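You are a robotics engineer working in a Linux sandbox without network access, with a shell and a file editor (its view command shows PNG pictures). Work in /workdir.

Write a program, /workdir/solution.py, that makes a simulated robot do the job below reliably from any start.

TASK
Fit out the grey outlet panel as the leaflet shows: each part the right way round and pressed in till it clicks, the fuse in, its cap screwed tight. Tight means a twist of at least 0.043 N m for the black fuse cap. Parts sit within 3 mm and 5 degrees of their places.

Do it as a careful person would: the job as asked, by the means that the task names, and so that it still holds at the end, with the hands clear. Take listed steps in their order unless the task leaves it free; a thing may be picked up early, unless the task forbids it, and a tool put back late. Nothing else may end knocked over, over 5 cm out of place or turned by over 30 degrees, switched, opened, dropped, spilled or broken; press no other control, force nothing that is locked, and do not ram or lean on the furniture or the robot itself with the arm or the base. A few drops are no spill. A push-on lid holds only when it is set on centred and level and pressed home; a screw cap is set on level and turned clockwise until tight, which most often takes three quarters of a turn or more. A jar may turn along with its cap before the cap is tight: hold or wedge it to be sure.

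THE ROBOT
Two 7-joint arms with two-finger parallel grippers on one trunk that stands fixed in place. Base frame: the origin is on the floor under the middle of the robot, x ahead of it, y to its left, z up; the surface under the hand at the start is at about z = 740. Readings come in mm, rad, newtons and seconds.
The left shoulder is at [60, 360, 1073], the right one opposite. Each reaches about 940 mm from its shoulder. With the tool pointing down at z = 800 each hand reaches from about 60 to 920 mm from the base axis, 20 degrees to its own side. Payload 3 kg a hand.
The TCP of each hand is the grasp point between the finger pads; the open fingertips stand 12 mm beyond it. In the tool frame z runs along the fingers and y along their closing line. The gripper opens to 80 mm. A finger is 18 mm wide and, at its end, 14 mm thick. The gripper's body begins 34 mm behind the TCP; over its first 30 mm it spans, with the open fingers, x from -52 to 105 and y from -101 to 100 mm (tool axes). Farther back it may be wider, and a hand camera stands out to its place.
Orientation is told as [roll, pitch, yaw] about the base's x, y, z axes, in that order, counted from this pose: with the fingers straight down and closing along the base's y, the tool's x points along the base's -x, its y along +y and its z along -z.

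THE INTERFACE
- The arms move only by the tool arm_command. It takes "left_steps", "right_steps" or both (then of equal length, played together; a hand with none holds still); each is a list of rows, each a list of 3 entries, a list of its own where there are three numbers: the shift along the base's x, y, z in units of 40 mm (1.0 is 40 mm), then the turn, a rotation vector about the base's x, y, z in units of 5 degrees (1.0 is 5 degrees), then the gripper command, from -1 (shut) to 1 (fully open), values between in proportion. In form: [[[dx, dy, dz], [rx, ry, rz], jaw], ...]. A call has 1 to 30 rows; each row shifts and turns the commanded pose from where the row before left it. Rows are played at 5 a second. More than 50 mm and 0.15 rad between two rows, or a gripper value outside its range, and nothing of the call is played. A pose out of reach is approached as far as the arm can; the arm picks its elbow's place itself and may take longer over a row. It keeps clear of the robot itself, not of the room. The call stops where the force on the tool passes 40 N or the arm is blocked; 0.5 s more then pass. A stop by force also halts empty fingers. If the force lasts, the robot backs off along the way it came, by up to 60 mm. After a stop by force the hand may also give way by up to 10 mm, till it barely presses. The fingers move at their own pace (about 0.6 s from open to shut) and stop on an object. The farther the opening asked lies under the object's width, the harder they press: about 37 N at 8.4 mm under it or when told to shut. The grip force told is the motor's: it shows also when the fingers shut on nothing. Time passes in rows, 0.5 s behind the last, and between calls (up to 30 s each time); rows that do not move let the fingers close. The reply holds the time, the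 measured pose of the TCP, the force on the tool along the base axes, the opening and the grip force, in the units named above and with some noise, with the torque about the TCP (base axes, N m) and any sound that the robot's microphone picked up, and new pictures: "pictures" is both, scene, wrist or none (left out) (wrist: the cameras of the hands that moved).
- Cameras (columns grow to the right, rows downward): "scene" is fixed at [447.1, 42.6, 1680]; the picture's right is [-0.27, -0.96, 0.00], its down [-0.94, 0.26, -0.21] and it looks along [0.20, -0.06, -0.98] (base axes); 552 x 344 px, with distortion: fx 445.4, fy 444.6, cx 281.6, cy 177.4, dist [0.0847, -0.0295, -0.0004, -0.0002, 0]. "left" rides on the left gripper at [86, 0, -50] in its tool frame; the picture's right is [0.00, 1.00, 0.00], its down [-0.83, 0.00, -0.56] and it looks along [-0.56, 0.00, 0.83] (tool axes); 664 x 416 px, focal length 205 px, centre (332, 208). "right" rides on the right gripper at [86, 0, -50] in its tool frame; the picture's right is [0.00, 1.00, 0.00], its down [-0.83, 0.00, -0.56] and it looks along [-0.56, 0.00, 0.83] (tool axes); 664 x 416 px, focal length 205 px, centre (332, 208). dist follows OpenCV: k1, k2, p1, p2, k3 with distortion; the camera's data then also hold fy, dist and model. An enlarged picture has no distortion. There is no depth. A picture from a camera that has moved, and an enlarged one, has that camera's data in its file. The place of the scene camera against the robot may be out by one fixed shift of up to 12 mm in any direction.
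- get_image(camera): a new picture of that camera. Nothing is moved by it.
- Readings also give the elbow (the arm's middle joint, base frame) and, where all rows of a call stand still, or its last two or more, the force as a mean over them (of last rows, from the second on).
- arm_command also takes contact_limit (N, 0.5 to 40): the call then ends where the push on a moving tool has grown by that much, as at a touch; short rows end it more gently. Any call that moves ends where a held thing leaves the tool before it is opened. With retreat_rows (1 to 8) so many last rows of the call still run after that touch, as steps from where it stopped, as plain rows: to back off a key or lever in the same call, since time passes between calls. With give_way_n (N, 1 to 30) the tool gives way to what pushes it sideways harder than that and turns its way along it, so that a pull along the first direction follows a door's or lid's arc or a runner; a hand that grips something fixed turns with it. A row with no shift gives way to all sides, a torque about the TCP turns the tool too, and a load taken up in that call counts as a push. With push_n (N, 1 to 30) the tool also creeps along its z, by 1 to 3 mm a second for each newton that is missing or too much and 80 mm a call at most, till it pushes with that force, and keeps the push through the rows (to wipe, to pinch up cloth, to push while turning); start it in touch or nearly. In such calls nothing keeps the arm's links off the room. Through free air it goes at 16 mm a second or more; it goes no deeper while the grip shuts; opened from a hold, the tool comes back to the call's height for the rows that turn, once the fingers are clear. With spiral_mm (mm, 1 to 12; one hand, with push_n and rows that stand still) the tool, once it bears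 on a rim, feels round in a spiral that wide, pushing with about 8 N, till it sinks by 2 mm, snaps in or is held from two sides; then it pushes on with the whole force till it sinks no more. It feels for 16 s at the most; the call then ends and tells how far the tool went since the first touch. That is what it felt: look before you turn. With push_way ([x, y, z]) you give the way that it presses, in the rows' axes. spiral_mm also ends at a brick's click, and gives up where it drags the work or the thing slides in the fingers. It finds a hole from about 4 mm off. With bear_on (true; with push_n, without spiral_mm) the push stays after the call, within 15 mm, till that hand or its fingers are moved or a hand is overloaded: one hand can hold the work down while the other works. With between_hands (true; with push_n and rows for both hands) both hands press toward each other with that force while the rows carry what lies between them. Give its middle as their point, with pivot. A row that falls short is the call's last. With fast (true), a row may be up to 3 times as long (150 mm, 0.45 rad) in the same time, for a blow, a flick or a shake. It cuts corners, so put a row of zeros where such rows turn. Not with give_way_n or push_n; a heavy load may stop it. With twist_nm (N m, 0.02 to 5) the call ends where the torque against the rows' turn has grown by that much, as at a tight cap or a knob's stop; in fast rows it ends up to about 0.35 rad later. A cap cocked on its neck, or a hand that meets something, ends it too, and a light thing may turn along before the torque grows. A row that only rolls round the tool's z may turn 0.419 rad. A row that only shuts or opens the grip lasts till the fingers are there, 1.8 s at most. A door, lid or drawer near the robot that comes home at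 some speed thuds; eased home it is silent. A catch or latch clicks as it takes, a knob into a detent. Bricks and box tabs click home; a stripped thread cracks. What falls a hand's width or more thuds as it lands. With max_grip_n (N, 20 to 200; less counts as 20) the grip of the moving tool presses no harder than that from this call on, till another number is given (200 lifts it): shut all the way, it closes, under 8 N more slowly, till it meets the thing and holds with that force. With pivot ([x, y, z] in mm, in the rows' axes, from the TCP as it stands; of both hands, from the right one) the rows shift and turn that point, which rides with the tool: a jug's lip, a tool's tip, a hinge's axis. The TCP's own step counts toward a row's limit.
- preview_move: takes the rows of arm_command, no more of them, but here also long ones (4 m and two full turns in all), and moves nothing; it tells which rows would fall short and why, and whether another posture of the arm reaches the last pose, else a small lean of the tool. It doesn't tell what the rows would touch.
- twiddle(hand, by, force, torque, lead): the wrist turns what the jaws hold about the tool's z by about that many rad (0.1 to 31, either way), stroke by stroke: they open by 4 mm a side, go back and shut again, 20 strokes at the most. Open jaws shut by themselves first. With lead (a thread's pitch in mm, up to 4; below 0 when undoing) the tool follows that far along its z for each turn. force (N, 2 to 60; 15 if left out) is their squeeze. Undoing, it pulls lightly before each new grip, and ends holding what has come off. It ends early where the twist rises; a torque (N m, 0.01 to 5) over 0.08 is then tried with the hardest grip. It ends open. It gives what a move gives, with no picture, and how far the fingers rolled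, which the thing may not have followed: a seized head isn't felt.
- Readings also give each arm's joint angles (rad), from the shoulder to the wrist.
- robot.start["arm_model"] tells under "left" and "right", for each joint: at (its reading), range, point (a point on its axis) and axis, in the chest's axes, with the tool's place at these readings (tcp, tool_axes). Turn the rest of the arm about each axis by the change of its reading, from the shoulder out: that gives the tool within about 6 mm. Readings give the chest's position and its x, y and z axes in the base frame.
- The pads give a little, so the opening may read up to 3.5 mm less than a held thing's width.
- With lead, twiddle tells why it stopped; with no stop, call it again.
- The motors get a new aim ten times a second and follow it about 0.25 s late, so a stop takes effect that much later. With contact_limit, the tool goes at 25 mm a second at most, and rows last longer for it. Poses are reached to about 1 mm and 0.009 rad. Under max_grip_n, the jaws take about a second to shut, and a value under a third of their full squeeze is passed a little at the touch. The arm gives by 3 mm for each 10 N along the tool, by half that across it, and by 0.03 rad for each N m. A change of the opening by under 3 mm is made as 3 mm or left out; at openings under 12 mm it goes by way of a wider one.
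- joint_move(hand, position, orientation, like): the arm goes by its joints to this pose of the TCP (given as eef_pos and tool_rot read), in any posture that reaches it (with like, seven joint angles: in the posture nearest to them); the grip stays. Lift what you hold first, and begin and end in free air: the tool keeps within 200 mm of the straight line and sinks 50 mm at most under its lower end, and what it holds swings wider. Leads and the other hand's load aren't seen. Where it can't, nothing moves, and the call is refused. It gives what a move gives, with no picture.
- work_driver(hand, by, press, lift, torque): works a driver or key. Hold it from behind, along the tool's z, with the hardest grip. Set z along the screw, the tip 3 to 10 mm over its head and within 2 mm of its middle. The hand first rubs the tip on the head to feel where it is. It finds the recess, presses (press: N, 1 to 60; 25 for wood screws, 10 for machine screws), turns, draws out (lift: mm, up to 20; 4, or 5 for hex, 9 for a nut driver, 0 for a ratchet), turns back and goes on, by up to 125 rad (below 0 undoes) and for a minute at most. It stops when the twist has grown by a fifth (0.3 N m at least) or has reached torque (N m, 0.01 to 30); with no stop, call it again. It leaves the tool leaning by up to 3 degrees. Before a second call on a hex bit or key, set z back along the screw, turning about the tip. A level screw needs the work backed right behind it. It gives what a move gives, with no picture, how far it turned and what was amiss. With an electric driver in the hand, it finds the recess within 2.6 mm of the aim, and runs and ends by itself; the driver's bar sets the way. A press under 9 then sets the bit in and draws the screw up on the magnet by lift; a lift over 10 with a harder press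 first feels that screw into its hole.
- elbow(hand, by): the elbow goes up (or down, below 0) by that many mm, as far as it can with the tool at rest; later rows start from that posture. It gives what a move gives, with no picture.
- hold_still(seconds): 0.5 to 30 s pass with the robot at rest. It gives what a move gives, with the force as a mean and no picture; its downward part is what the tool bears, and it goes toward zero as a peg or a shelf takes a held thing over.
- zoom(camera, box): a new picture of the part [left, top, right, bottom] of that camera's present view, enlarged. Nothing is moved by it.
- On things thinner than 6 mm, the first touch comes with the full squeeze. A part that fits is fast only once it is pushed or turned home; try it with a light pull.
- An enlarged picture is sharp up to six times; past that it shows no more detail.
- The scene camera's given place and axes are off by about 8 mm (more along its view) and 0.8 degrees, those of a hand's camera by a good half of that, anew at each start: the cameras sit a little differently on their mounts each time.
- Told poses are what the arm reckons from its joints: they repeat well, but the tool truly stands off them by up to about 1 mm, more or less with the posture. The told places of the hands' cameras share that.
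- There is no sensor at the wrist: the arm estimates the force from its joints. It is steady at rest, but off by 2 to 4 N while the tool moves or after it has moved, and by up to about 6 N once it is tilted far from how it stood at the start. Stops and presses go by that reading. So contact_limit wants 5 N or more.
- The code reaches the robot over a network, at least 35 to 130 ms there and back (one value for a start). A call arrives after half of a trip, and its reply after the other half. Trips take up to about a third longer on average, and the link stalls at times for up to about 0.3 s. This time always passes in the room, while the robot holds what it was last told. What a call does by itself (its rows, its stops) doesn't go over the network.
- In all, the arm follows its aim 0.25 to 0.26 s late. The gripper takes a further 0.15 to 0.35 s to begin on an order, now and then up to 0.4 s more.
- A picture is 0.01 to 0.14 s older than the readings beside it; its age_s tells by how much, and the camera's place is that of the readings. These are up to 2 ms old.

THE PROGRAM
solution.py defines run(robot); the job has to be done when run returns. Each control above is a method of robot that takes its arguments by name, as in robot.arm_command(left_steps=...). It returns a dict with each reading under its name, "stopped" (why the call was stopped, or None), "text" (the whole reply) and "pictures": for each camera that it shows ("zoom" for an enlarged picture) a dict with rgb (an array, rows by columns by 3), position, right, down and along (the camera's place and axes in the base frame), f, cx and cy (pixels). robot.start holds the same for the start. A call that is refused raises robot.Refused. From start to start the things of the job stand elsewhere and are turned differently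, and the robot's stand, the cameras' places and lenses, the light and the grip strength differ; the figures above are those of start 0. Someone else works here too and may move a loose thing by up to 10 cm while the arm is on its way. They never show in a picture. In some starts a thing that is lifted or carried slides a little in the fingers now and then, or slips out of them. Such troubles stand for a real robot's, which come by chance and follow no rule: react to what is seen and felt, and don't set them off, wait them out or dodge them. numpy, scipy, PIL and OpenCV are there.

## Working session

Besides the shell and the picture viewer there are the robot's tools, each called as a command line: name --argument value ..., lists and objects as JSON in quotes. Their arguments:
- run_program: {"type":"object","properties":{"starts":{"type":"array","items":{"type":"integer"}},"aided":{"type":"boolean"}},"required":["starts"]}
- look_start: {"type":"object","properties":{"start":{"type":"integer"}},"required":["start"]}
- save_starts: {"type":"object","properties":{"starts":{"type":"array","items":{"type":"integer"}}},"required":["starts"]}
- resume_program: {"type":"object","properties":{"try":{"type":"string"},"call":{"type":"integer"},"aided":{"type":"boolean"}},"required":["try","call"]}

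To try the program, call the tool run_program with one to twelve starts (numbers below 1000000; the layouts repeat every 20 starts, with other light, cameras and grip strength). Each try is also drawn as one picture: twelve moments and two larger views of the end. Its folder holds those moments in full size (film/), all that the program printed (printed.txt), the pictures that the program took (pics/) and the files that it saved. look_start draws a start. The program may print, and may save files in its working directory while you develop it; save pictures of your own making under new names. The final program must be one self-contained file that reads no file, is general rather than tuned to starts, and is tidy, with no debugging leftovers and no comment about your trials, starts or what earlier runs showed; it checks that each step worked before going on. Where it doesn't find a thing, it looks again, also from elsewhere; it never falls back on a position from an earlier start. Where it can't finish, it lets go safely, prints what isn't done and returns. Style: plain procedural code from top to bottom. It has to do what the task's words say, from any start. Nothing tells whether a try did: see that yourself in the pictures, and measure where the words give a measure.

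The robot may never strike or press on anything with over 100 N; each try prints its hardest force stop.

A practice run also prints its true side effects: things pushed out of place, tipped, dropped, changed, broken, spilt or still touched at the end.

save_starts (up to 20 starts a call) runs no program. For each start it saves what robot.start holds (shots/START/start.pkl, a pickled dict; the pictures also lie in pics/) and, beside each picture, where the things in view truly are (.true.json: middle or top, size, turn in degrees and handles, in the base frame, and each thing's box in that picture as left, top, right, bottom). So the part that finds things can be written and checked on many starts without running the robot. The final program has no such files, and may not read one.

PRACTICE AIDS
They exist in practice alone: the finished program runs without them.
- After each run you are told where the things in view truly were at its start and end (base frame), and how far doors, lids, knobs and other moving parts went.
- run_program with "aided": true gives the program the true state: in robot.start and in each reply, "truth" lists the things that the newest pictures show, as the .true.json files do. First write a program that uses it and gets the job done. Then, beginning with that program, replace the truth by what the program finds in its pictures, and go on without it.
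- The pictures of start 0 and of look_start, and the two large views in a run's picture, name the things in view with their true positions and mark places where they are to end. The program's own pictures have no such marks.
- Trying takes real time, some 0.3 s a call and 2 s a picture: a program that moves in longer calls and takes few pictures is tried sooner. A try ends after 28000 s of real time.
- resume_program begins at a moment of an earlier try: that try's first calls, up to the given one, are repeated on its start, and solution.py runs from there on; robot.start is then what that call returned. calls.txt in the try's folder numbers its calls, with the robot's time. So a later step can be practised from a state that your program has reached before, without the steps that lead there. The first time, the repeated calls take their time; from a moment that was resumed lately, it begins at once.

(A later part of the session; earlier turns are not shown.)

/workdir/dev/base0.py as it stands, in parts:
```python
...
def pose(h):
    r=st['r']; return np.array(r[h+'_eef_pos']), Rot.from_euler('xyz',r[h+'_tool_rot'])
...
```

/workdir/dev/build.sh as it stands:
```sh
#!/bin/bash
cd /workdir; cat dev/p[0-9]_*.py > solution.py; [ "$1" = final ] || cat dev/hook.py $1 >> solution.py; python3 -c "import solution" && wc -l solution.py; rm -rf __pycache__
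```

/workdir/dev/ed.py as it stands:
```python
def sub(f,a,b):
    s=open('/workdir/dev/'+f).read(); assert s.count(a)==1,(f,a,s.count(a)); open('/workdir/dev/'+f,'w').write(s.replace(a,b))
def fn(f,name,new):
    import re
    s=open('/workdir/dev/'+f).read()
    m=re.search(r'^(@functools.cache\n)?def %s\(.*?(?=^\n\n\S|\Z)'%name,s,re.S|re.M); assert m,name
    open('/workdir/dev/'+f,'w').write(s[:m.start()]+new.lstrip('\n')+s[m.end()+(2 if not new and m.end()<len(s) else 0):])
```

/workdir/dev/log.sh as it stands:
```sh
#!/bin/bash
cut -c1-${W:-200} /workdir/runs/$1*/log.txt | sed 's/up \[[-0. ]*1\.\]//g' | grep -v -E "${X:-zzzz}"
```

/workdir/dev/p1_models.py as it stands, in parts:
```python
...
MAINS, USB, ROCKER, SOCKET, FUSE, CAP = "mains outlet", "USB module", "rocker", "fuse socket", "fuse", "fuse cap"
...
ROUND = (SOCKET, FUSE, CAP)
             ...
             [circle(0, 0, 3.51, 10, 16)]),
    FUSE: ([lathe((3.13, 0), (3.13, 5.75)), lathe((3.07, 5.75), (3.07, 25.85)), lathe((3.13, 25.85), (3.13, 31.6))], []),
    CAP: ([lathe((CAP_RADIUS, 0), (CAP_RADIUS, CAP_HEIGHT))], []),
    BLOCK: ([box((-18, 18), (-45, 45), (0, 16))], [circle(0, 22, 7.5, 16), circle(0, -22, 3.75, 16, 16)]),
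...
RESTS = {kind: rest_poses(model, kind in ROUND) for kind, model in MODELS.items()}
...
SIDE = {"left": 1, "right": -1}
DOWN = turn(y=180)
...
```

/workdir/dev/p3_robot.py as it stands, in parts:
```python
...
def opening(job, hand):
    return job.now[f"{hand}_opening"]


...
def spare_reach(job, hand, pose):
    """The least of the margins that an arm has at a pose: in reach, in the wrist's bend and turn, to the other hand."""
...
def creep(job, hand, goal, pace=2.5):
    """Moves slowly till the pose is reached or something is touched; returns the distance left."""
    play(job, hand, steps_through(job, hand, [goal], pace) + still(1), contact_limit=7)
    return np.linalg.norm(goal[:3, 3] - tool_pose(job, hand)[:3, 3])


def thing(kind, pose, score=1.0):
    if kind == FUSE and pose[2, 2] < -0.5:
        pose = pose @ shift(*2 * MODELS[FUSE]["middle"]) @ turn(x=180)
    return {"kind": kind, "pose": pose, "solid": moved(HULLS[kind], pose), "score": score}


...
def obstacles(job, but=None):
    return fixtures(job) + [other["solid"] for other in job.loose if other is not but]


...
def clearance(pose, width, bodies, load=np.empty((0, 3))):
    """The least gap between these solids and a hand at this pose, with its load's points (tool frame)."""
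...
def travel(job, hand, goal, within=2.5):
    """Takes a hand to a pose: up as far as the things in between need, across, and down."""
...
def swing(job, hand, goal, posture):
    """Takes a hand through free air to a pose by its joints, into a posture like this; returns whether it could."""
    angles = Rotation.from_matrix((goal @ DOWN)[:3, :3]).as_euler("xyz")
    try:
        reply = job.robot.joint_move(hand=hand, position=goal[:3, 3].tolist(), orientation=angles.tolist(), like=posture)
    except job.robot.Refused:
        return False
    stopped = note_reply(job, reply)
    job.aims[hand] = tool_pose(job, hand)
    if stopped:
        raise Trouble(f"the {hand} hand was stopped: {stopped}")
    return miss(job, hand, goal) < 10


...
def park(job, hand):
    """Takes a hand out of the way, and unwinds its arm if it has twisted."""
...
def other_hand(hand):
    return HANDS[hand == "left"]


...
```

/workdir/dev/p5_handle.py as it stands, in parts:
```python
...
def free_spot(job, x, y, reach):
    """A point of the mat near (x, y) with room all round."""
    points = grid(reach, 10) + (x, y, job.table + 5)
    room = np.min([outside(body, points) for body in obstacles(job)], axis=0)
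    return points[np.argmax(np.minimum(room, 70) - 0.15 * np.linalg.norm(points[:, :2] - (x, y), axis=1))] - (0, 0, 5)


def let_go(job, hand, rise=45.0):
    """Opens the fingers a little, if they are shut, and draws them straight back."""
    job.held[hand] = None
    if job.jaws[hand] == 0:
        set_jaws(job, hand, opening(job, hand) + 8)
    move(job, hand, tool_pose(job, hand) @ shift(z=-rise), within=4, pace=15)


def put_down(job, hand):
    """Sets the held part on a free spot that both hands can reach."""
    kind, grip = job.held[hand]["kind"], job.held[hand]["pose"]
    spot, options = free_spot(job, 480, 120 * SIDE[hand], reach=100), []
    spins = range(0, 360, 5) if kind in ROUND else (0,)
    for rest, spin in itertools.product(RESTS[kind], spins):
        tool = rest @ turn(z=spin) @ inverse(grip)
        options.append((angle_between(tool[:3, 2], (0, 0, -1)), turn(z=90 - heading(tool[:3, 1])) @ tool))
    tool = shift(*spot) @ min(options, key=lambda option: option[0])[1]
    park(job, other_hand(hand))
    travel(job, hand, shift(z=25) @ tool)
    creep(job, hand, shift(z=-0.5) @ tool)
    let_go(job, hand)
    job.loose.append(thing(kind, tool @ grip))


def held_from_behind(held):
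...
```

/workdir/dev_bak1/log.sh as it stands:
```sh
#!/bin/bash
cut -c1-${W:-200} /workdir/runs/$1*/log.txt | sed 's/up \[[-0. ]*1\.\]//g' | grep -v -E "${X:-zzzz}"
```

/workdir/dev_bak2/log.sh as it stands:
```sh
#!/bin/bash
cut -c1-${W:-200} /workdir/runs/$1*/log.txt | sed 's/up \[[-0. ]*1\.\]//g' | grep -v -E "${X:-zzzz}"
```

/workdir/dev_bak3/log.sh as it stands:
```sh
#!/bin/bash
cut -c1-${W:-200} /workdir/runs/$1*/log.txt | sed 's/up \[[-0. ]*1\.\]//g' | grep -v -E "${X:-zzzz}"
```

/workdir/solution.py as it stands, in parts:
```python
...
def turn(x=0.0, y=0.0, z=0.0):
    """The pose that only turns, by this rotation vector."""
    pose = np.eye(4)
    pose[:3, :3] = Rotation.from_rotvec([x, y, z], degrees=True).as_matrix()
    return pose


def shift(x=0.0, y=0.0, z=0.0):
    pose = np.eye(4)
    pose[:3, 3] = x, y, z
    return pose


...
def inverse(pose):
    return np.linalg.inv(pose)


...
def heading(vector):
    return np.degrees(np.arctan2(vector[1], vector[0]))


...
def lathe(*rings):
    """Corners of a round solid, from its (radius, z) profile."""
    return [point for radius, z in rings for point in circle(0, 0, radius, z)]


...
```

```bash
cd /workdir; grep -H -E "WRIST|TROUBLE|REFUSED|flipped|put down|push|passed|40" runs/036_*/log.txt | grep -E "WRIST|TROUBLE|REFUSED|flipped|put down|spiral|reply" | grep -v "changed by as much" | cut -c10-230 | sed 's/log.txt://'; echo; W=220 dev/log.sh 036_start29 | grep -B8 -A8 "passed\|force on the tool pass\|40 N"
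```

```text
start20/[ 442 439.6 v76] push {'push_n': 5, 'spiral_mm': 4, 'push_way': [0, 0, -1]} (607.4 -19.6 802.2 yaw -0.1 up [-0.02  0.    1.  ]) open 16.6 F [ 1.8  0.  -1.3]
start21/[ 347 349.1 v57] put down (479.9 -112.1 749.4 yaw 48.1 up [-0.01  0.99  0.11])
start22/[ 240 220.6 v38]    reply None ['heard: snap']
start22/[ 313 302.0 v52] push {'push_n': 8, 'spiral_mm': 4, 'push_way': [0, 0, -1]} (594.2 -117.8 789.1 yaw 90.3 up [-0.02 -0.01  1.  ]) open 30.8 F [-0.3 -0.9  2. ]
start22/[ 401 394.3 v62]    reply None ['heard: snap']
start22/[ 540 540.1 v76]    reply None ['fingers rolled: 17.628', 'strokes: 7']
start23/[ 250 233.5 v42] TROUBLE in look_again the USB module is no longer where it was seen ['(379.6 419.4 1030.9 yaw 0.2 up [-0. -0.  1.]) open 49.8 F [ 0.3 -1.7  1.2]', '(673.7 21.9 826.6 yaw -28.6 up [-0. -0. 
start23/[ 333 308.3 v53] push {'push_n': 8, 'spiral_mm': 4, 'push_way': [0, 0, -1]} (579.8 31.3 788.0 yaw 89.5 up [0. 0. 1.]) open 27.0 F [1.9 0.4 3.4]
start23/[ 370 353.3 v58] put down (450.0 -110.0 758.9 yaw 90.0 up [0. 0. 1.])
start23/[ 404 394.5 v62]    reply None ['heard: snap']
start25/[ 230 212.9 v36]    WRIST left [0.874, 0.492, -0.058, 2.471, 1.175, -0.3, -0.375] (474.7 121.7 794.0 yaw -0.2 up [-0.41  0.01  0.91]) open 25.
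start25/[ 234 219.3 v36]    WRIST left [1.045, 0.45, -0.175, 2.466, 1.426, -0.258, -0.559] (458.3 119.2 810.4 yaw -0.1 up [-0.41 -0.    0.91]) open 33.
start25/[ 234 219.3 v36] put down (480.0 120.0 759.6 yaw -90.1 up [ 0. -0.  1.])
start25/[ 267 255.8 v40]    reply None ['heard: snap']
start25/[ 336 335.7 v54] push {'push_n': 8, 'spiral_mm': 4, 'push_way': [0, 0, -1]} (643.4 -119.0 789.3 yaw 89.5 up [-0.02 -0.    1.  ]) open 30.9 F [0.3 1.6 1.7]
start25/[ 359 361.8 v58] TROUBLE in look_again the fuse socket is no longer where it was seen ['(380.3 419.7 1031.1 yaw 0.1 up [0. 0. 1.]) open 50.4 F [ 1.9 -0.1  0.1]', '(738.6 -366.8 809.2 yaw 22.2 up [-0. -0.  
start25/[ 519 544.0 v86] push {'push_n': 5, 'spiral_mm': 4, 'push_way': [0, 0, -1]} (610.6 -118.5 802.7 yaw -0.2 up [0.01 0.   1.  ]) open 16.8 F [-1.8  0.   2. ]
start29/[ 255 207.5 v32]    reply stopped in row 4 (left hand): the force on the tool passed its limit at 40 N (the readings are from after the  ['heard: snap']
start29/[ 503 505.0 v77] push {'push_n': 5, 'spiral_mm': 4, 'push_way': [0, 0, -1]} (608.0 -69.0 803.3 yaw 0.0 up [-0.03  0.    1.  ]) open 16.6 F [-0.4 -0.3  1. ]
start33/[ 444 452.7 v76] push {'push_n': 5, 'spiral_mm': 4, 'push_way': [0, 0, -1]} (609.6 -18.5 801.9 yaw -0.3 up [-0.02  0.01  1.  ]) open 16.6 F [-1.9  0.   1.1]

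[ 221 172.4 v29] again 0.98 (813.7 187.2 760.7 yaw 166.4 ) was (813.7 187.2 760.8 yaw 166.1 up [ 0.   -0.01  1.  ])
[ 225 179.4 v29] closed (813.7 187.8 771.4 yaw -13.5 ) open 44.8 F [ 0.1 -1.3  0.2] grip (0.2 0.0 -10.6 yaw 179.9 )
[ 228 181.1 v30] grip 0.97 (0.2 0.2 -9.9 yaw 179.7 )
[ 234 187.2 v31] grip 0.90 (0.3 0.2 -10.0 yaw 179.9 )
[ 235 187.2 v32] panel 0.96 left (630.8 -19.5 777.1 yaw 0.2 )
[ 241 194.6 v32] inserted (648.0 -17.1 790.6 yaw -179.7 up [0.   0.01 1.  ]) open 44.8 F [ 0.4 -0.3  1. ] part-seat [-0.07 -0.02  3.5 ]
[ 249 204.2 v32] push {'push_n': 14} (648.3 -17.6 794.0 yaw -179.7 up [ 0.   -0.01  1.  ]) open 13.8 F [-4.1  1.  13.3]
[ 253 206.3 v32] push {'push_n': 20} (648.3 -17.6 793.9 yaw -179.7 up [ 0.   -0.01  1.  ]) open 13.8 F [-7.   3.5 21.3]
[ 255 207.5 v32]    reply stopped in row 4 (left hand): the force on the tool passed its limit at 40 N (the readings are from after the  ['heard: snap']
[ 255 207.5 v32] push {'push_n': 26} (648.2 -17.8 793.0 yaw -179.6 up [ 0.   -0.01  1.  ]) open 13.6 F [ 0.5 -0.5  2.9]
[ 258 210.7 v33] panel 0.97 left (631.0 -19.5 777.2 yaw 0.2 )
[ 259 210.7 v34] height mains outlet 0.04 1.00
[ 259 210.7 v34] STEP 1 mains outlet call 92
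[ 266 224.3 v34] unwound left [-2.471, 0.942, 2.33, 2.756, -0.677, 1.227, 0.372] [0.236, -0.723, -0.422, 2.793, -0.314, 1.051, 0.073]
[ 266 224.3 v35] grasp mains outlet left fit (707.9 247.1 771.7 yaw 44.1 ) open 61 gap 73.8 reach 56
[ 270 228.3 v36] again 0.98 (707.6 246.6 761.1 yaw 44.1 ) was (707.9 247.1 761.2 yaw 44.1 )
[ 273 235.3 v36] closed (707.5 246.6 771.3 yaw 44.1 ) open 44.8 F [-0.4 -1.  -0.1] grip (-0.5 0.0 -9.9 yaw 0.1 up [-0.    0.01  1.  ])
```

View /workdir/view/socket.png

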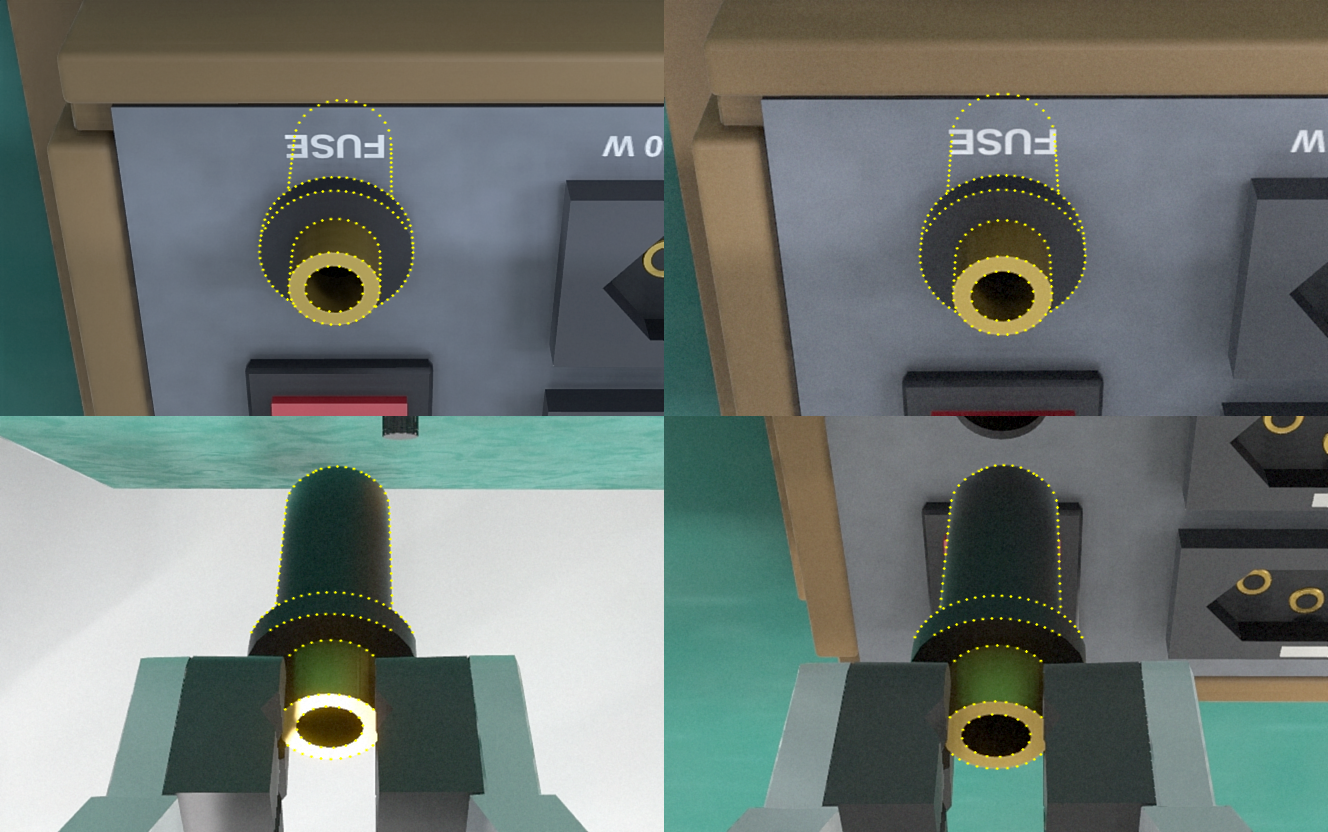

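```bash
cd /workdir; W=175 X="unwound|identify|cal |leaflet" dev/log.sh 036_start25 | sed -n 1,200p | awk '/STEP 1/,/STEP 5/' ; W=175 dev/log.sh 036_start23 | awk '/STEP 3/,/STEP 4/'
```

```text
[ 202 177.9 v33] STEP 1 mains outlet call 91
[ 214 192.5 v34] grasp mains outlet left move (843.9 105.1 769.2 yaw -53.8 up [-0.24  0.33  0.91]) open 41 gap 24.4 reach 16
[ 219 199.6 v35] again 0.99 (846.5 101.6 759.5 yaw -143.8 ) was (846.8 101.2 759.8 yaw -143.8 )
[ 223 206.7 v35] closed (843.9 105.9 769.0 yaw -53.8 up [-0.24  0.33  0.91]) open 25.2 F [ 0.4 -0.4  0.7] grip (0.6 0.0 -10.7 yaw -90.0 up [0.41 0.   0.91])
[ 226 208.3 v36] grip 0.97 (0.2 -0.1 -10.2 yaw -90.0 up [0.41 0.   0.91])
[ 230 212.9 v36]    WRIST left [0.874, 0.492, -0.058, 2.471, 1.175, -0.3, -0.375] (474.7 121.7 794.0 yaw -0.2 up [-0.41  0.01  0.91]) open 25.
[ 234 219.3 v36]    WRIST left [1.045, 0.45, -0.175, 2.466, 1.426, -0.258, -0.559] (458.3 119.2 810.4 yaw -0.1 up [-0.41 -0.    0.91]) open 33.
[ 234 219.3 v36] put down (480.0 120.0 759.6 yaw -90.1 )
[ 234 219.3 v36] grasp mains outlet left fit (480.0 120.0 770.1 yaw -90.1 ) open 61 gap 68.5 reach 140
[ 238 223.8 v37] again 1.00 (481.1 119.4 759.8 yaw -90.1 ) was (480.0 120.0 759.6 yaw -90.1 )
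[ 242 230.9 v37] closed (481.9 118.9 770.1 yaw -90.2 ) open 45.0 F [0.9 0.5 1.1] grip (-0.5 0.0 -10.3 yaw -0.2 up [-0.01  0.    1.  ])
[ 244 232.5 v38] grip 0.99 (-0.4 -0.1 -10.3 yaw 0.0 up [-0.01 -0.    1.  ])
[ 249 236.7 v39] grip 0.99 (-0.3 -0.1 -10.4 yaw 0.1 up [-0.01 -0.    1.  ])
[ 250 236.7 v40] panel 0.92 left (629.4 -70.2 775.9 yaw 0.0 )
[ 257 244.3 v40] inserted (613.0 -68.2 790.4 yaw 0.1 up [0.01 0.   1.  ]) open 44.7 F [0.6 0.6 2. ] part-seat [ 0.13 -0.25  4.11]
[ 264 253.6 v40] push {'push_n': 14} (613.1 -68.7 793.3 yaw -0.4 ) open 13.8 F [-0.4  2.2 13.6]
[ 267 255.8 v40]    reply None ['heard: snap']
[ 267 255.8 v40] push {'push_n': 20} (613.0 -68.8 792.0 yaw -0.4 ) open 13.8 F [-5.9  5.5 20.4]
[ 270 259.3 v41] panel 0.99 left (629.7 -70.5 775.8 yaw 0.1 )
[ 271 259.3 v42] height mains outlet 0.0 0.98
[ 271 259.3 v42] STEP 2 USB module call 133
[ 275 266.2 v43] grasp USB module left fit (750.4 14.0 769.4 yaw -68.4 ) open 43 gap 22.5 reach 14
[ 279 271.1 v44] again 1.00 (750.3 14.8 759.5 yaw 21.7 up [-0.    0.01  1.  ]) was (750.4 14.0 759.9 yaw 21.6 )
[ 283 278.2 v44] closed (750.3 14.5 769.4 yaw -68.3 up [-0.    0.01  1.  ]) open 27.0 F [ 0.2  0.8 -0.4] grip (-0.5 0.0 -9.9 yaw 90.0 up [-0.01  0.01  1.  ])
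[ 285 279.8 v45] grip 0.96 (0.3 -0.2 -9.3 yaw 89.8 )
[ 288 282.4 v46] grip 0.97 (0.4 -0.1 -9.4 yaw 89.9 up [-0.01 -0.    1.  ])
[ 289 282.4 v47] panel 0.95 left (629.9 -69.7 776.2 yaw 0.1 )
[ 295 290.1 v47] inserted (630.0 -18.0 790.3 yaw -89.7 up [-0.   -0.01  1.  ]) open 27.0 F [ 0.  -0.1  0.6] part-seat [ 0.05 -0.56  4.56]
[ 300 297.4 v47]    reply stopped in row 4 (left hand): the force on the tool changed by as much as was asked; the commanded pose now li []
[ 304 299.6 v47]    reply None ['heard: snap']
[ 304 299.6 v47] push {'push_n': 14} (630.8 -18.2 792.2 yaw -89.7 ) open 0.0 F [-1.8  3.4 13.2]
[ 307 303.0 v48] panel 0.97 left (629.8 -70.6 775.6 yaw 0.0 )
[ 308 303.0 v49] height USB module -0.2 0.99
[ 308 303.0 v49] STEP 3 rocker call 162
[ 310 308.2 v50] grasp rocker right fit (581.0 -306.8 768.1 yaw 132.8 ) open 47 gap 35.8 reach 73
[ 314 313.6 v51] again 0.75 (580.2 -306.4 760.0 yaw 42.8 up [ 0.01 -0.    1.  ]) was (581.0 -306.8 759.1 yaw 42.8 up [0.01 0.   1.  ])
[ 318 320.7 v51] closed (580.9 -306.9 769.7 yaw 132.8 ) open 30.9 F [-0.7  0.6  0.3] grip (0.8 -0.0 -9.4 yaw -90.1 up [-0.01 -0.    1.  ])
[ 320 322.3 v52] grip 0.86 (0.3 0.7 -9.7 yaw -89.6 up [ 0.01 -0.    1.  ])
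[ 324 325.5 v53] grip 0.86 (0.2 0.7 -9.6 yaw -89.6 )
[ 325 325.5 v54] panel 0.91 right (631.0 -69.8 776.9 yaw 0.1 )
[ 331 332.0 v54]    reply stopped in row 5 (right hand): the force on the tool changed by as much as was asked; the commanded pose now l []
[ 331 332.0 v54] creep left 14.0 off [ 0.44 -0.1  13.95] (646.1 -118.9 805.5 yaw 89.4 up [-0.01 -0.    1.  ]) open 30.9 F [-2.   0.4  1.7]
[ 336 335.7 v54]    reply stopped in row 2 (right hand): it sank and bears again, or is held from two sides; the commanded pose is now t ['the right tool went since the first 
[ 336 335.7 v54] push {'push_n': 8, 'spiral_mm': 4, 'push_way': [0, 0, -1]} (643.4 -119.0 789.3 yaw 89.5 up [-0.02 -0.    1.  ]) open 30.9 F [0.3 1.6 1.7]
[ 336 335.7 v54] inserted (643.4 -119.0 789.3 yaw 89.5 up [-0.02 -0.    1.  ]) open 30.9 F [0.3 1.6 1.7] part-seat [-2.07 -0.19  2.74]
[ 342 342.9 v54]    reply stopped in row 4 (right hand): the force on the tool changed by as much as was asked; the commanded pose now l []
[ 342 342.9 v54] creep left 1.2 off [0.59 0.03 1.08] (645.6 -118.5 793.0 yaw 90.0 ) open 25.8 F [-0.7  1.6  1.2]
[ 345 345.1 v54] push {'push_n': 14} (646.7 -118.2 792.7 yaw 90.0 ) open 25.8 F [-4.7 -0.2 14.1]
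[ 347 347.4 v54] push {'push_n': 20} (646.7 -118.2 792.5 yaw 90.0 ) open 25.8 F [-6.2 -2.  20.1]
[ 350 349.6 v54]    reply None ['heard: snap']
[ 350 349.6 v54] push {'push_n': 26} (646.2 -118.2 791.5 yaw 90.0 ) open 26.1 F [-8.1 -3.1 26.9]
[ 353 352.8 v55] panel 0.90 right (630.9 -68.8 776.6 yaw 0.0 )
[ 354 352.8 v56] height rocker -0.06 0.88
[ 354 352.8 v56] STEP 4 fuse socket call 193
[ 357 357.8 v57] grasp fuse socket right move (739.1 -367.4 754.4 yaw 22.1 ) open 34 gap 18.3 reach 103
[ 359 361.8 v58] TROUBLE in look_again the fuse socket is no longer where it was seen ['(380.3 419.7 1031.1 yaw 0.1 ) open 50.4 F [ 1.9 -0.1  0.1]', '(738.6 -366.
[ 359 361.8 v58] PRINT The fuse socket: the fuse socket is no longer where it was seen
[ 365 370.7 v59] panel 0.90 right (630.8 -69.1 776.5 yaw 0.1 )
[ 366 370.7 v60] height fuse socket None 0.14
[ 383 397.4 v65] grasp fuse socket right pass (777.8 -419.2 754.4 yaw 90.9 ) open 29 gap 13.9 reach 63
[ 385 402.4 v66] again 0.96 (777.7 -402.2 750.1 yaw 51.2 up [-0.02  0.99  0.12]) was (777.6 -402.3 749.8 yaw 49.9 up [-0.01  0.99  0.11])
[ 389 409.3 v66] closed (778.0 -419.4 754.9 yaw 90.9 ) open 12.9 F [-1.4 -0.1  1.6] grip (16.8 0.0 -4.8 yaw -39.2 up [0.99 0.   0.12])
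[ 391 410.9 v67] grip 0.88 (17.3 0.7 -5.3 yaw -39.2 up [ 0.99 -0.    0.12])
[ 401 419.2 v68] grip 0.88 (17.4 0.6 -5.4 yaw -39.7 up [ 0.99 -0.    0.12])
[ 414 432.8 v69] closed (469.0 26.1 876.3 yaw -90.2 up [-0.01  0.67  0.74]) open 9.6 F [-0.4  0.9 -0.9] grip (-0.0 0.0 -15.7 yaw 174.3 )
[ 421 440.8 v70] grip 0.96 (-0.3 -0.1 -15.7 yaw 174.3 )
[ 427 445.9 v71] grip 0.94 (-0.3 -0.1 -15.8 yaw 174.3 )
[ 429 445.9 v72] panel 0.94 left (629.8 -70.1 775.8 yaw 0.0 )
[ 436 454.2 v72] inserted (609.1 -118.9 795.4 yaw -0.1 ) open 9.6 F [1.2 1.2 2.8] part-seat [-0.1  -0.24  3.85]
[ 445 464.1 v72] push {'push_n': 14} (609.1 -119.3 798.5 yaw 0.2 ) open 0.0 F [-2.8  2.  13.7]
[ 449 466.3 v72] push {'push_n': 20} (609.2 -119.4 798.4 yaw 0.2 ) open 0.0 F [-5.2  4.  19.4]
[ 453 468.5 v72]    reply None ['heard: snap']
[ 453 468.5 v72] push {'push_n': 26} (608.8 -119.0 797.4 yaw 0.2 ) open 0.0 F [-9.1  7.1 26.1]
[ 456 471.9 v73] panel 0.94 left (630.0 -70.5 775.9 yaw 0.1 )
[ 457 471.9 v74] height fuse socket -0.04 0.93
[ 457 471.9 v74] STEP 5 fuse call 260
[ 352 326.1 v55] STEP 3 rocker call 173
[ 355 331.1 v56] grasp rocker right move (723.5 -139.7 768.4 yaw 1.8 ) open 47 gap 23.8 reach 86
[ 358 335.2 v57] again 0.78 (723.4 -140.1 760.1 yaw 91.9 up [ 0.01 -0.    1.  ]) was (723.5 -139.7 759.4 yaw 91.8 up [ 0.01 -0.    1.  ])
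[ 361 342.0 v57] closed (723.7 -139.7 768.5 yaw 1.8 up [0.01 0.   1.  ]) open 31.2 F [0.7 0.4 0.5] grip (-0.4 -0.0 -8.5 yaw 90.0 up [ 0.01 -0.    1.  ])
[ 363 343.6 v58] grip 0.90 (0.4 0.1 -8.9 yaw 90.0 )
[ 368 350.4 v58]    reply stopped in row 12 (right hand): the force on the tool changed by as much as was asked; the commanded pose now  []
[ 368 350.4 v58] creep left 3.2 off [0.13 0.31 3.19] (449.7 -109.8 770.5 yaw 0.1 up [-0.    0.01  1.  ]) open 30.8 F [ 1.7 -0.7 -0.2]
[ 370 353.3 v58] put down (450.0 -110.0 758.9 yaw 90.0 )
[ 370 353.3 v58] grasp rocker left fit (450.0 -110.0 767.9 yaw -0.0 ) open 47 gap 39.0 reach 58
[ 375 360.8 v59] again 0.77 (450.7 -109.4 760.1 yaw 90.2 up [ 0.01 -0.    1.  ]) was (450.0 -110.0 758.9 yaw 90.0 )
[ 378 367.6 v59] closed (450.3 -109.5 769.4 yaw 0.3 up [-0.    0.01  1.  ]) open 30.8 F [ 1.2 -1.9  1.3] grip (0.2 -0.0 -9.4 yaw 90.0 up [ 0.01 -0.01  1.  ])
[ 380 369.1 v60] grip 0.82 (0.2 0.2 -9.3 yaw 89.8 up [ 0.01 -0.    1.  ])
[ 384 373.7 v61] grip 0.86 (0.3 0.2 -9.3 yaw 89.8 up [ 0.01 -0.    1.  ])
[ 385 373.7 v62] panel 0.89 left (580.5 -19.4 776.4 yaw 0.1 )
[ 392 380.9 v62] inserted (594.6 -68.2 790.7 yaw -89.8 up [0.01 0.01 1.  ]) open 30.8 F [ 1.3 -4.1  2.3] part-seat [ 0.25 -0.46  4.9 ]
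[ 397 388.0 v62]    reply stopped in row 5 (left hand): the force on the tool changed by as much as was asked; the commanded pose now li []
[ 399 390.1 v62] push {'push_n': 14} (595.0 -68.6 792.0 yaw -89.9 ) open 25.8 F [-4.   3.5 15.1]
[ 402 392.3 v62] push {'push_n': 20} (595.1 -68.7 791.9 yaw -89.9 ) open 25.8 F [-6.3  5.8 21.2]
[ 404 394.5 v62]    reply None ['heard: snap']
[ 404 394.5 v62] push {'push_n': 26} (594.7 -68.3 791.0 yaw -89.9 ) open 25.8 F [-7.3  7.1 26.5]
[ 407 397.6 v63] panel 0.92 left (580.7 -19.6 776.6 yaw 0.0 up [-0.    0.01  1.  ])
[ 408 397.6 v64] height rocker -0.46 0.82
[ 408 397.6 v64] STEP 4 fuse socket call 216
```

```bash
cd /workdir; cat > /tmp/e.py <<'EOF'
exec(open('/workdir/dev/ed.py').read())
fn('p5_handle.py','put_down','''
def put_down(job, hand):
    """Sets the held part on a free spot that both hands can reach."""
    kind, grip = job.held[hand]["kind"], job.held[hand]["pose"]
    spot, width, bodies = free_spot(job, 480, 120 * SIDE[hand], reach=100), opening(job, hand) + 8, obstacles(job)
    spins = range(0, 360, 5) if kind in ROUND else (0,)
    steepest = min((rest @ turn(z=spin) @ inverse(grip) for rest in RESTS[kind] for spin in spins),
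                   key=lambda pose: pose[2, 2])
    tool = max((shift(*spot) @ turn(z=yaw - heading(steepest[:3, 1])) @ steepest for yaw in (90, 0, 180, 270)),
               key=lambda pose: min(10, spare_reach(job, hand, pose), clearance(pose, width, bodies)))
    park(job, other_hand(hand))
    travel(job, hand, shift(z=25) @ tool)
    creep(job, hand, shift(z=-0.5) @ tool)
    let_go(job, hand)
    job.loose.append(thing(kind, tool @ grip))
''')
sub('p1_models.py','''    FUSE: ([lathe((3.13, 0), (3.13, 5.75)), lathe((3.07, 5.75), (3.07, 25.85)), lathe((3.13, 25.85), (3.13, 31.6))], []),''',
'''    FUSE: ([lathe((3.13, 0), (3.13, 5.75)), lathe((3.07, 5.75), (3.07, 25.85)), lathe((3.13, 25.85), (3.13, 31.6))],
           []),''')
sub('p3_robot.py','''    angles = Rotation.from_matrix((goal @ DOWN)[:3, :3]).as_euler("xyz")
    try:
        reply = job.robot.joint_move(hand=hand, position=goal[:3, 3].tolist(), orientation=angles.tolist(), like=posture)''',
'''    angles = Rotation.from_matrix((goal @ DOWN)[:3, :3]).as_euler("xyz").tolist()
    try:
        reply = job.robot.joint_move(hand=hand, position=goal[:3, 3].tolist(), orientation=angles, like=posture)''')
EOF
python3 /tmp/e.py; dev/build.sh final; awk 'length>120{print FILENAME": "FNR": "length}' solution.py; dev/build.sh
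```

```text
1486 solution.py
1579 solution.py
```

run_program --starts '[45,26,27,28,30,31,32,34,35,37,38,41]'

```text
start 45: the program ran to its end; ended at 696 s after 341 calls; force stops 0; side effects: none; picture: runs/037_start45/film.png
truly, at the start (base frame, mm): white cartridge fuse middle [675.0, -312.0, 760.0], turned 90.0 degrees; black mains outlet middle [647.0, 74.0, 752.0], turned 25.0 degrees; black mains outlet middle [847.0, 102.0, 752.0], turned 126.0 degrees; grey usb module middle [751.0, 15.0, 752.0], turned -68.0 degrees; red rocker middle [580.0, -307.0, 754.0], turned -48.0 degrees; black fuse socket middle [739.0, -368.0, 749.0], turned 22.0 degrees; black fuse cap middle [750.0, -47.0, 748.0], turned -142.0 degrees; grey outlet panel middle [630.0, -70.0, 775.0], turned -90.0 degrees; leaflet middle [918.0, -167.0, 873.0], turned -96.0 degrees
truly, at the end (base frame, mm): white cartridge fuse middle [609.0, -119.0, 776.0], turned 87.0 degrees; black mains outlet middle [647.0, -67.0, 768.0], turned -90.0 degrees; black mains outlet middle [613.0, -67.0, 768.0], turned -90.0 degrees; grey usb module middle [630.0, -17.0, 768.0], turned -90.0 degrees; red rocker middle [644.0, -118.0, 771.0], turned -90.0 degrees; black fuse socket middle [609.0, -118.0, 768.0], turned 21.0 degrees; black fuse cap middle [609.0, -118.0, 788.0], turned 70.0 degrees
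The mains outlet: the mains outlet is no longer where it was seen
The USB module: the part slipped out of the left hand
The panel is fitted out.

start 26: the program ran to its end; ended at 594 s after 285 calls; force stops 0; side effects: none; picture: runs/037_start26/film.png
truly, at the start (base frame, mm): white cartridge fuse middle [675.0, -212.0, 760.0], turned 90.0 degrees; black mains outlet middle [677.0, 184.0, 752.0], turned -36.0 degrees; black mains outlet middle [688.0, 314.0, 752.0], turned -13.0 degrees; grey usb module middle [488.0, 132.0, 752.0], turned 2.0 degrees; red rocker middle [718.0, 1.0, 754.0], turned 25.0 degrees; black fuse socket middle [478.0, -11.0, 749.0], turned -19.0 degrees; black fuse cap middle [513.0, -178.0, 748.0], turned 33.0 degrees; grey outlet panel middle [630.0, 30.0, 775.0], turned -90.0 degrees
truly, at the end (base frame, mm): white cartridge fuse middle [609.0, -19.0, 776.0], turned -19.0 degrees; black mains outlet middle [647.0, 32.0, 768.0], turned -90.0 degrees; black mains outlet middle [613.0, 32.0, 768.0], turned -90.0 degrees; grey usb module middle [630.0, 82.0, 768.0], turned -90.0 degrees; red rocker middle [644.0, -19.0, 771.0], turned -90.0 degrees; black fuse socket middle [609.0, -19.0, 768.0], turned 1.0 degrees; black fuse cap middle [609.0, -19.0, 788.0], turned -114.0 degrees
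The panel is fitted out.

start 27: the program ran to its end; ended at 583 s after 285 calls; force stops 0; side effects: none; picture: runs/037_start27/film.png
truly, at the start (base frame, mm): white cartridge fuse middle [675.0, -212.0, 760.0], turned 90.0 degrees; black mains outlet middle [747.0, 157.0, 752.0], turned -123.0 degrees; black mains outlet middle [680.0, 294.0, 752.0], turned 13.0 degrees; grey usb module middle [732.0, 47.0, 752.0], turned -56.0 degrees; red rocker middle [595.0, -342.0, 754.0], turned 142.0 degrees; black fuse socket middle [459.0, -200.0, 749.0], turned -132.0 degrees; black fuse cap middle [646.0, -106.0, 748.0], turned 68.0 degrees; grey outlet panel middle [630.0, 30.0, 775.0], turned -90.0 degrees; leaflet middle [926.0, -7.0, 873.0], turned -79.0 degrees
truly, at the end (base frame, mm): white cartridge fuse middle [609.0, -19.0, 776.0], turned -12.0 degrees; black mains outlet middle [647.0, 32.0, 768.0], turned -90.0 degrees; black mains outlet middle [613.0, 32.0, 768.0], turned -90.0 degrees; grey usb module middle [630.0, 82.0, 768.0], turned -90.0 degrees; red rocker middle [644.0, -19.0, 771.0], turned -90.0 degrees; black fuse socket middle [609.0, -19.0, 768.0], turned -4.0 degrees; black fuse cap middle [609.0, -19.0, 788.0], turned 11.0 degrees
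The panel is fitted out.

start 28: the program ran to its end; ended at 651 s after 320 calls; force stops 0; side effects: none; picture: runs/037_start28/film.png
truly, at the start (base frame, mm): white cartridge fuse middle [675.0, -212.0, 760.0], turned 90.0 degrees; black mains outlet middle [768.0, 243.0, 752.0], turned 14.0 degrees; black mains outlet middle [649.0, 259.0, 752.0], turned -148.0 degrees; grey usb module middle [724.0, -24.0, 752.0], turned 49.0 degrees; red rocker middle [841.0, -258.0, 754.0], turned 24.0 degrees; black fuse socket middle [753.0, 139.0, 749.0], turned 111.0 degrees; black fuse cap middle [505.0, -104.0, 748.0], turned -87.0 degrees; grey outlet panel middle [630.0, 30.0, 775.0], turned -90.0 degrees
truly, at the end (base frame, mm): white cartridge fuse middle [608.0, -19.0, 776.0], turned -20.0 degrees; black mains outlet middle [613.0, 32.0, 768.0], turned -90.0 degrees; black mains outlet middle [647.0, 32.0, 768.0], turned -90.0 degrees; grey usb module middle [630.0, 82.0, 768.0], turned -90.0 degrees; red rocker middle [644.0, -19.0, 771.0], turned -90.0 degrees; black fuse socket middle [609.0, -19.0, 768.0], turned 0.0 degrees; black fuse cap middle [609.0, -19.0, 788.0], turned -88.0 degrees
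The mains outlet: the mains outlet is no longer where it was seen
The panel is fitted out.

start 30: the program ran to its end; ended at 584 s after 286 calls; force stops 2, the hardest at 67 N; side effects: none; picture: runs/037_start30/film.png
truly, at the start (base frame, mm): white cartridge fuse middle [625.0, -262.0, 760.0], turned 90.0 degrees; black mains outlet middle [700.0, 90.0, 752.0], turned 101.0 degrees; black mains outlet middle [717.0, 159.0, 752.0], turned -61.0 degrees; grey usb module middle [452.0, 25.0, 752.0], turned 113.0 degrees; red rocker middle [454.0, -109.0, 754.0], turned 122.0 degrees; black fuse socket middle [522.0, -257.0, 749.0], turned -152.0 degrees; black fuse cap middle [428.0, -254.0, 748.0], turned -136.0 degrees; grey outlet panel middle [580.0, -20.0, 775.0], turned -90.0 degrees
truly, at the end (base frame, mm): white cartridge fuse middle [558.0, -69.0, 776.0], turned 45.0 degrees; black mains outlet middle [597.0, -18.0, 768.0], turned -90.0 degrees; black mains outlet middle [563.0, -18.0, 768.0], turned -90.0 degrees; grey usb module middle [580.0, 32.0, 768.0], turned -90.0 degrees; red rocker middle [594.0, -69.0, 771.0], turned -90.0 degrees; black fuse socket middle [559.0, -69.0, 768.0], turned 4.0 degrees; black fuse cap middle [559.0, -69.0, 788.0], turned 104.0 degrees
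The panel is fitted out.

start 31: the program ran to its end; ended at 645 s after 313 calls; force stops 0; side effects: none; picture: runs/037_start31/film.png
truly, at the start (base frame, mm): white cartridge fuse middle [675.0, -312.0, 760.0], turned 90.0 degrees; black mains outlet middle [597.0, 130.0, 752.0], turned 171.0 degrees; black mains outlet middle [670.0, 214.0, 752.0], turned -86.0 degrees; grey usb module middle [671.0, 120.0, 752.0], turned -143.0 degrees; red rocker middle [538.0, -56.0, 754.0], turned 65.0 degrees; black fuse socket middle [603.0, -279.0, 749.0], turned -163.0 degrees; black fuse cap middle [561.0, -198.0, 748.0], turned -52.0 degrees; grey outlet panel middle [630.0, -70.0, 775.0], turned -90.0 degrees
truly, at the end (base frame, mm): white cartridge fuse middle [609.0, -119.0, 776.0], turned -29.0 degrees; black mains outlet middle [647.0, -68.0, 768.0], turned -90.0 degrees; black mains outlet middle [613.0, -68.0, 768.0], turned -90.0 degrees; grey usb module middle [630.0, -18.0, 768.0], turned -90.0 degrees; red rocker middle [644.0, -119.0, 771.0], turned -90.0 degrees; black fuse socket middle [609.0, -119.0, 768.0], turned -5.0 degrees; black fuse cap middle [609.0, -119.0, 788.0], turned -70.0 degrees
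The mains outlet: the part slipped out of the left hand
The panel is fitted out.

start 32: the program ran to its end; ended at 609 s after 308 calls; force stops 0; side effects: none; picture: runs/037_start32/film.png
truly, at the start (base frame, mm): white cartridge fuse middle [675.0, -312.0, 760.0], turned 90.0 degrees; black mains outlet middle [667.0, 162.0, 752.0], turned -90.0 degrees; black mains outlet middle [568.0, 226.0, 752.0], turned -151.0 degrees; grey usb module middle [730.0, 131.0, 752.0], turned 67.0 degrees; red rocker middle [494.0, -94.0, 754.0], turned 22.0 degrees; black fuse socket middle [628.0, 81.0, 749.0], turned 67.0 degrees; black fuse cap middle [546.0, -273.0, 748.0], turned 26.0 degrees; grey outlet panel middle [630.0, -70.0, 775.0], turned -90.0 degrees
truly, at the end (base frame, mm): white cartridge fuse middle [609.0, -119.0, 776.0], turned -25.0 degrees; black mains outlet middle [647.0, -68.0, 768.0], turned -90.0 degrees; black mains outlet middle [613.0, -68.0, 768.0], turned -90.0 degrees; grey usb module middle [630.0, -18.0, 768.0], turned -90.0 degrees; red rocker middle [644.0, -119.0, 771.0], turned -90.0 degrees; black fuse socket middle [609.0, -119.0, 768.0], turned 0.0 degrees; black fuse cap middle [609.0, -119.0, 788.0], turned 55.0 degrees
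The fuse cap: the fingers stopped at 0 mm, not on the fuse cap
The panel is fitted out.

start 34: the program ran to its end; ended at 740 s after 366 calls; force stops 0; side effects: none; picture: runs/037_start34/film.png
truly, at the start (base frame, mm): white cartridge fuse middle [625.0, -262.0, 760.0], turned 90.0 degrees; black mains outlet middle [699.0, 148.0, 752.0], turned -96.0 degrees; black mains outlet middle [582.0, 205.0, 752.0], turned -164.0 degrees; grey usb module middle [665.0, 282.0, 752.0], turned -7.0 degrees; red rocker middle [409.0, -291.0, 754.0], turned 33.0 degrees; black fuse socket middle [720.0, -92.0, 749.0], turned -45.0 degrees; black fuse cap middle [570.0, -251.0, 748.0], turned -93.0 degrees; grey outlet panel middle [580.0, -20.0, 775.0], turned -90.0 degrees; leaflet middle [894.0, 48.0, 873.0], turned -84.0 degrees
truly, at the end (base frame, mm): white cartridge fuse middle [559.0, -69.0, 776.0], turned 90.0 degrees; black mains outlet middle [597.0, -18.0, 768.0], turned -90.0 degrees; black mains outlet middle [563.0, -18.0, 768.0], turned -90.0 degrees; grey usb module middle [580.0, 32.0, 768.0], turned -90.0 degrees; red rocker middle [594.0, -69.0, 771.0], turned -90.0 degrees; black fuse socket middle [559.0, -69.0, 768.0], turned 112.0 degrees; black fuse cap middle [559.0, -69.0, 788.0], turned -123.0 degrees
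The USB module: the part slipped out of the left hand
The rocker: no loose rocker was found
The fuse socket: the part slipped out of the right hand
The panel is fitted out.

start 35: the program ran to its end; ended at 560 s after 283 calls; force stops 0; side effects: none; picture: runs/037_start35/film.png
truly, at the start (base frame, mm): white cartridge fuse middle [625.0, -212.0, 760.0], turned 90.0 degrees; black mains outlet middle [614.0, 192.0, 752.0], turned -154.0 degrees; black mains outlet middle [730.0, 322.0, 752.0], turned 85.0 degrees; grey usb module middle [667.0, 276.0, 752.0], turned 34.0 degrees; red rocker middle [498.0, -143.0, 754.0], turned 140.0 degrees; black fuse socket middle [447.0, -40.0, 749.0], turned -102.0 degrees; black fuse cap middle [473.0, -96.0, 748.0], turned 12.0 degrees; grey outlet panel middle [580.0, 30.0, 775.0], turned -90.0 degrees
truly, at the end (base frame, mm): white cartridge fuse middle [559.0, -19.0, 776.0], turned -32.0 degrees; black mains outlet middle [597.0, 32.0, 768.0], turned -90.0 degrees; black mains outlet middle [563.0, 32.0, 768.0], turned -90.0 degrees; grey usb module middle [580.0, 82.0, 768.0], turned -90.0 degrees; red rocker middle [594.0, -19.0, 771.0], turned -90.0 degrees; black fuse socket middle [559.0, -19.0, 768.0], turned -1.0 degrees; black fuse cap middle [559.0, -19.0, 788.0], turned -3.0 degrees
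The panel is fitted out.

start 37: the program ran to its end; ended at 655 s after 311 calls; force stops 0; side effects: none; picture: runs/037_start37/film.png
truly, at the start (base frame, mm): white cartridge fuse middle [675.0, -212.0, 760.0], turned 90.0 degrees; black mains outlet middle [762.0, 150.0, 752.0], turned -74.0 degrees; black mains outlet middle [543.0, 146.0, 752.0], turned 14.0 degrees; grey usb module middle [543.0, 90.0, 752.0], turned 172.0 degrees; red rocker middle [554.0, -313.0, 754.0], turned 139.0 degrees; black fuse socket middle [771.0, 79.0, 749.0], turned 125.0 degrees; black fuse cap middle [617.0, -112.0, 748.0], turned 116.0 degrees; grey outlet panel middle [630.0, 30.0, 775.0], turned -90.0 degrees
truly, at the end (base frame, mm): white cartridge fuse middle [609.0, -19.0, 776.0], turned -17.0 degrees; black mains outlet middle [613.0, 32.0, 768.0], turned -90.0 degrees; black mains outlet middle [647.0, 32.0, 768.0], turned -90.0 degrees; grey usb module middle [630.0, 82.0, 768.0], turned -90.0 degrees; red rocker middle [644.0, -19.0, 771.0], turned -90.0 degrees; black fuse socket middle [609.0, -19.0, 768.0], turned 3.0 degrees; black fuse cap middle [609.0, -19.0, 788.0], turned 90.0 degrees
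The USB module: the USB module is no longer where it was seen
The panel is fitted out.

start 38: the program ran to its end; ended at 667 s after 320 calls; force stops 0; side effects: none; picture: runs/037_start38/film.png
truly, at the start (base frame, mm): white cartridge fuse middle [725.0, -262.0, 760.0], turned 90.0 degrees; black mains outlet middle [751.0, 124.0, 752.0], turned 3.0 degrees; black mains outlet middle [801.0, 217.0, 752.0], turned 150.0 degrees; grey usb module middle [576.0, -67.0, 752.0], turned 122.0 degrees; red rocker middle [579.0, -197.0, 754.0], turned -19.0 degrees; black fuse socket middle [679.0, -347.0, 749.0], turned -13.0 degrees; black fuse cap middle [510.0, -68.0, 748.0], turned 104.0 degrees; grey outlet panel middle [680.0, -20.0, 775.0], turned -90.0 degrees
truly, at the end (base frame, mm): white cartridge fuse middle [659.0, -69.0, 776.0], turned -31.0 degrees; black mains outlet middle [697.0, -18.0, 768.0], turned -90.0 degrees; black mains outlet middle [663.0, -18.0, 768.0], turned -90.0 degrees; grey usb module middle [680.0, 32.0, 768.0], turned -90.0 degrees; red rocker middle [694.0, -69.0, 771.0], turned -90.0 degrees; black fuse socket middle [659.0, -69.0, 768.0], turned 1.0 degrees; black fuse cap middle [659.0, -69.0, 788.0], turned 48.0 degrees
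The mains outlet: the part slipped out of the left hand
The panel is fitted out.

start 41: the program ran to its end; ended at 612 s after 298 calls; force stops 0; side effects: none; picture: runs/037_start41/film.png
truly, at the start (base frame, mm): white cartridge fuse middle [675.0, -212.0, 760.0], turned 90.0 degrees; black mains outlet middle [619.0, 268.0, 752.0], turned 124.0 degrees; black mains outlet middle [821.0, 327.0, 752.0], turned -16.0 degrees; grey usb module middle [624.0, 164.0, 752.0], turned 162.0 degrees; red rocker middle [537.0, -42.0, 754.0], turned -77.0 degrees; black fuse socket middle [696.0, -246.0, 748.0], turned -46.0 degrees; black fuse cap middle [567.0, -241.0, 748.0], turned 44.0 degrees; grey outlet panel middle [630.0, 30.0, 775.0], turned -90.0 degrees
truly, at the end (base frame, mm): white cartridge fuse middle [609.0, -19.0, 776.0], turned -36.0 degrees; black mains outlet middle [647.0, 32.0, 768.0], turned -90.0 degrees; black mains outlet middle [613.0, 32.0, 768.0], turned -90.0 degrees; grey usb module middle [630.0, 82.0, 768.0], turned -90.0 degrees; red rocker middle [644.0, -19.0, 771.0], turned -90.0 degrees; black fuse socket middle [609.0, -19.0, 768.0], turned -18.0 degrees; black fuse cap middle [609.0, -19.0, 788.0], turned 49.0 degrees
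The panel is fitted out.
```

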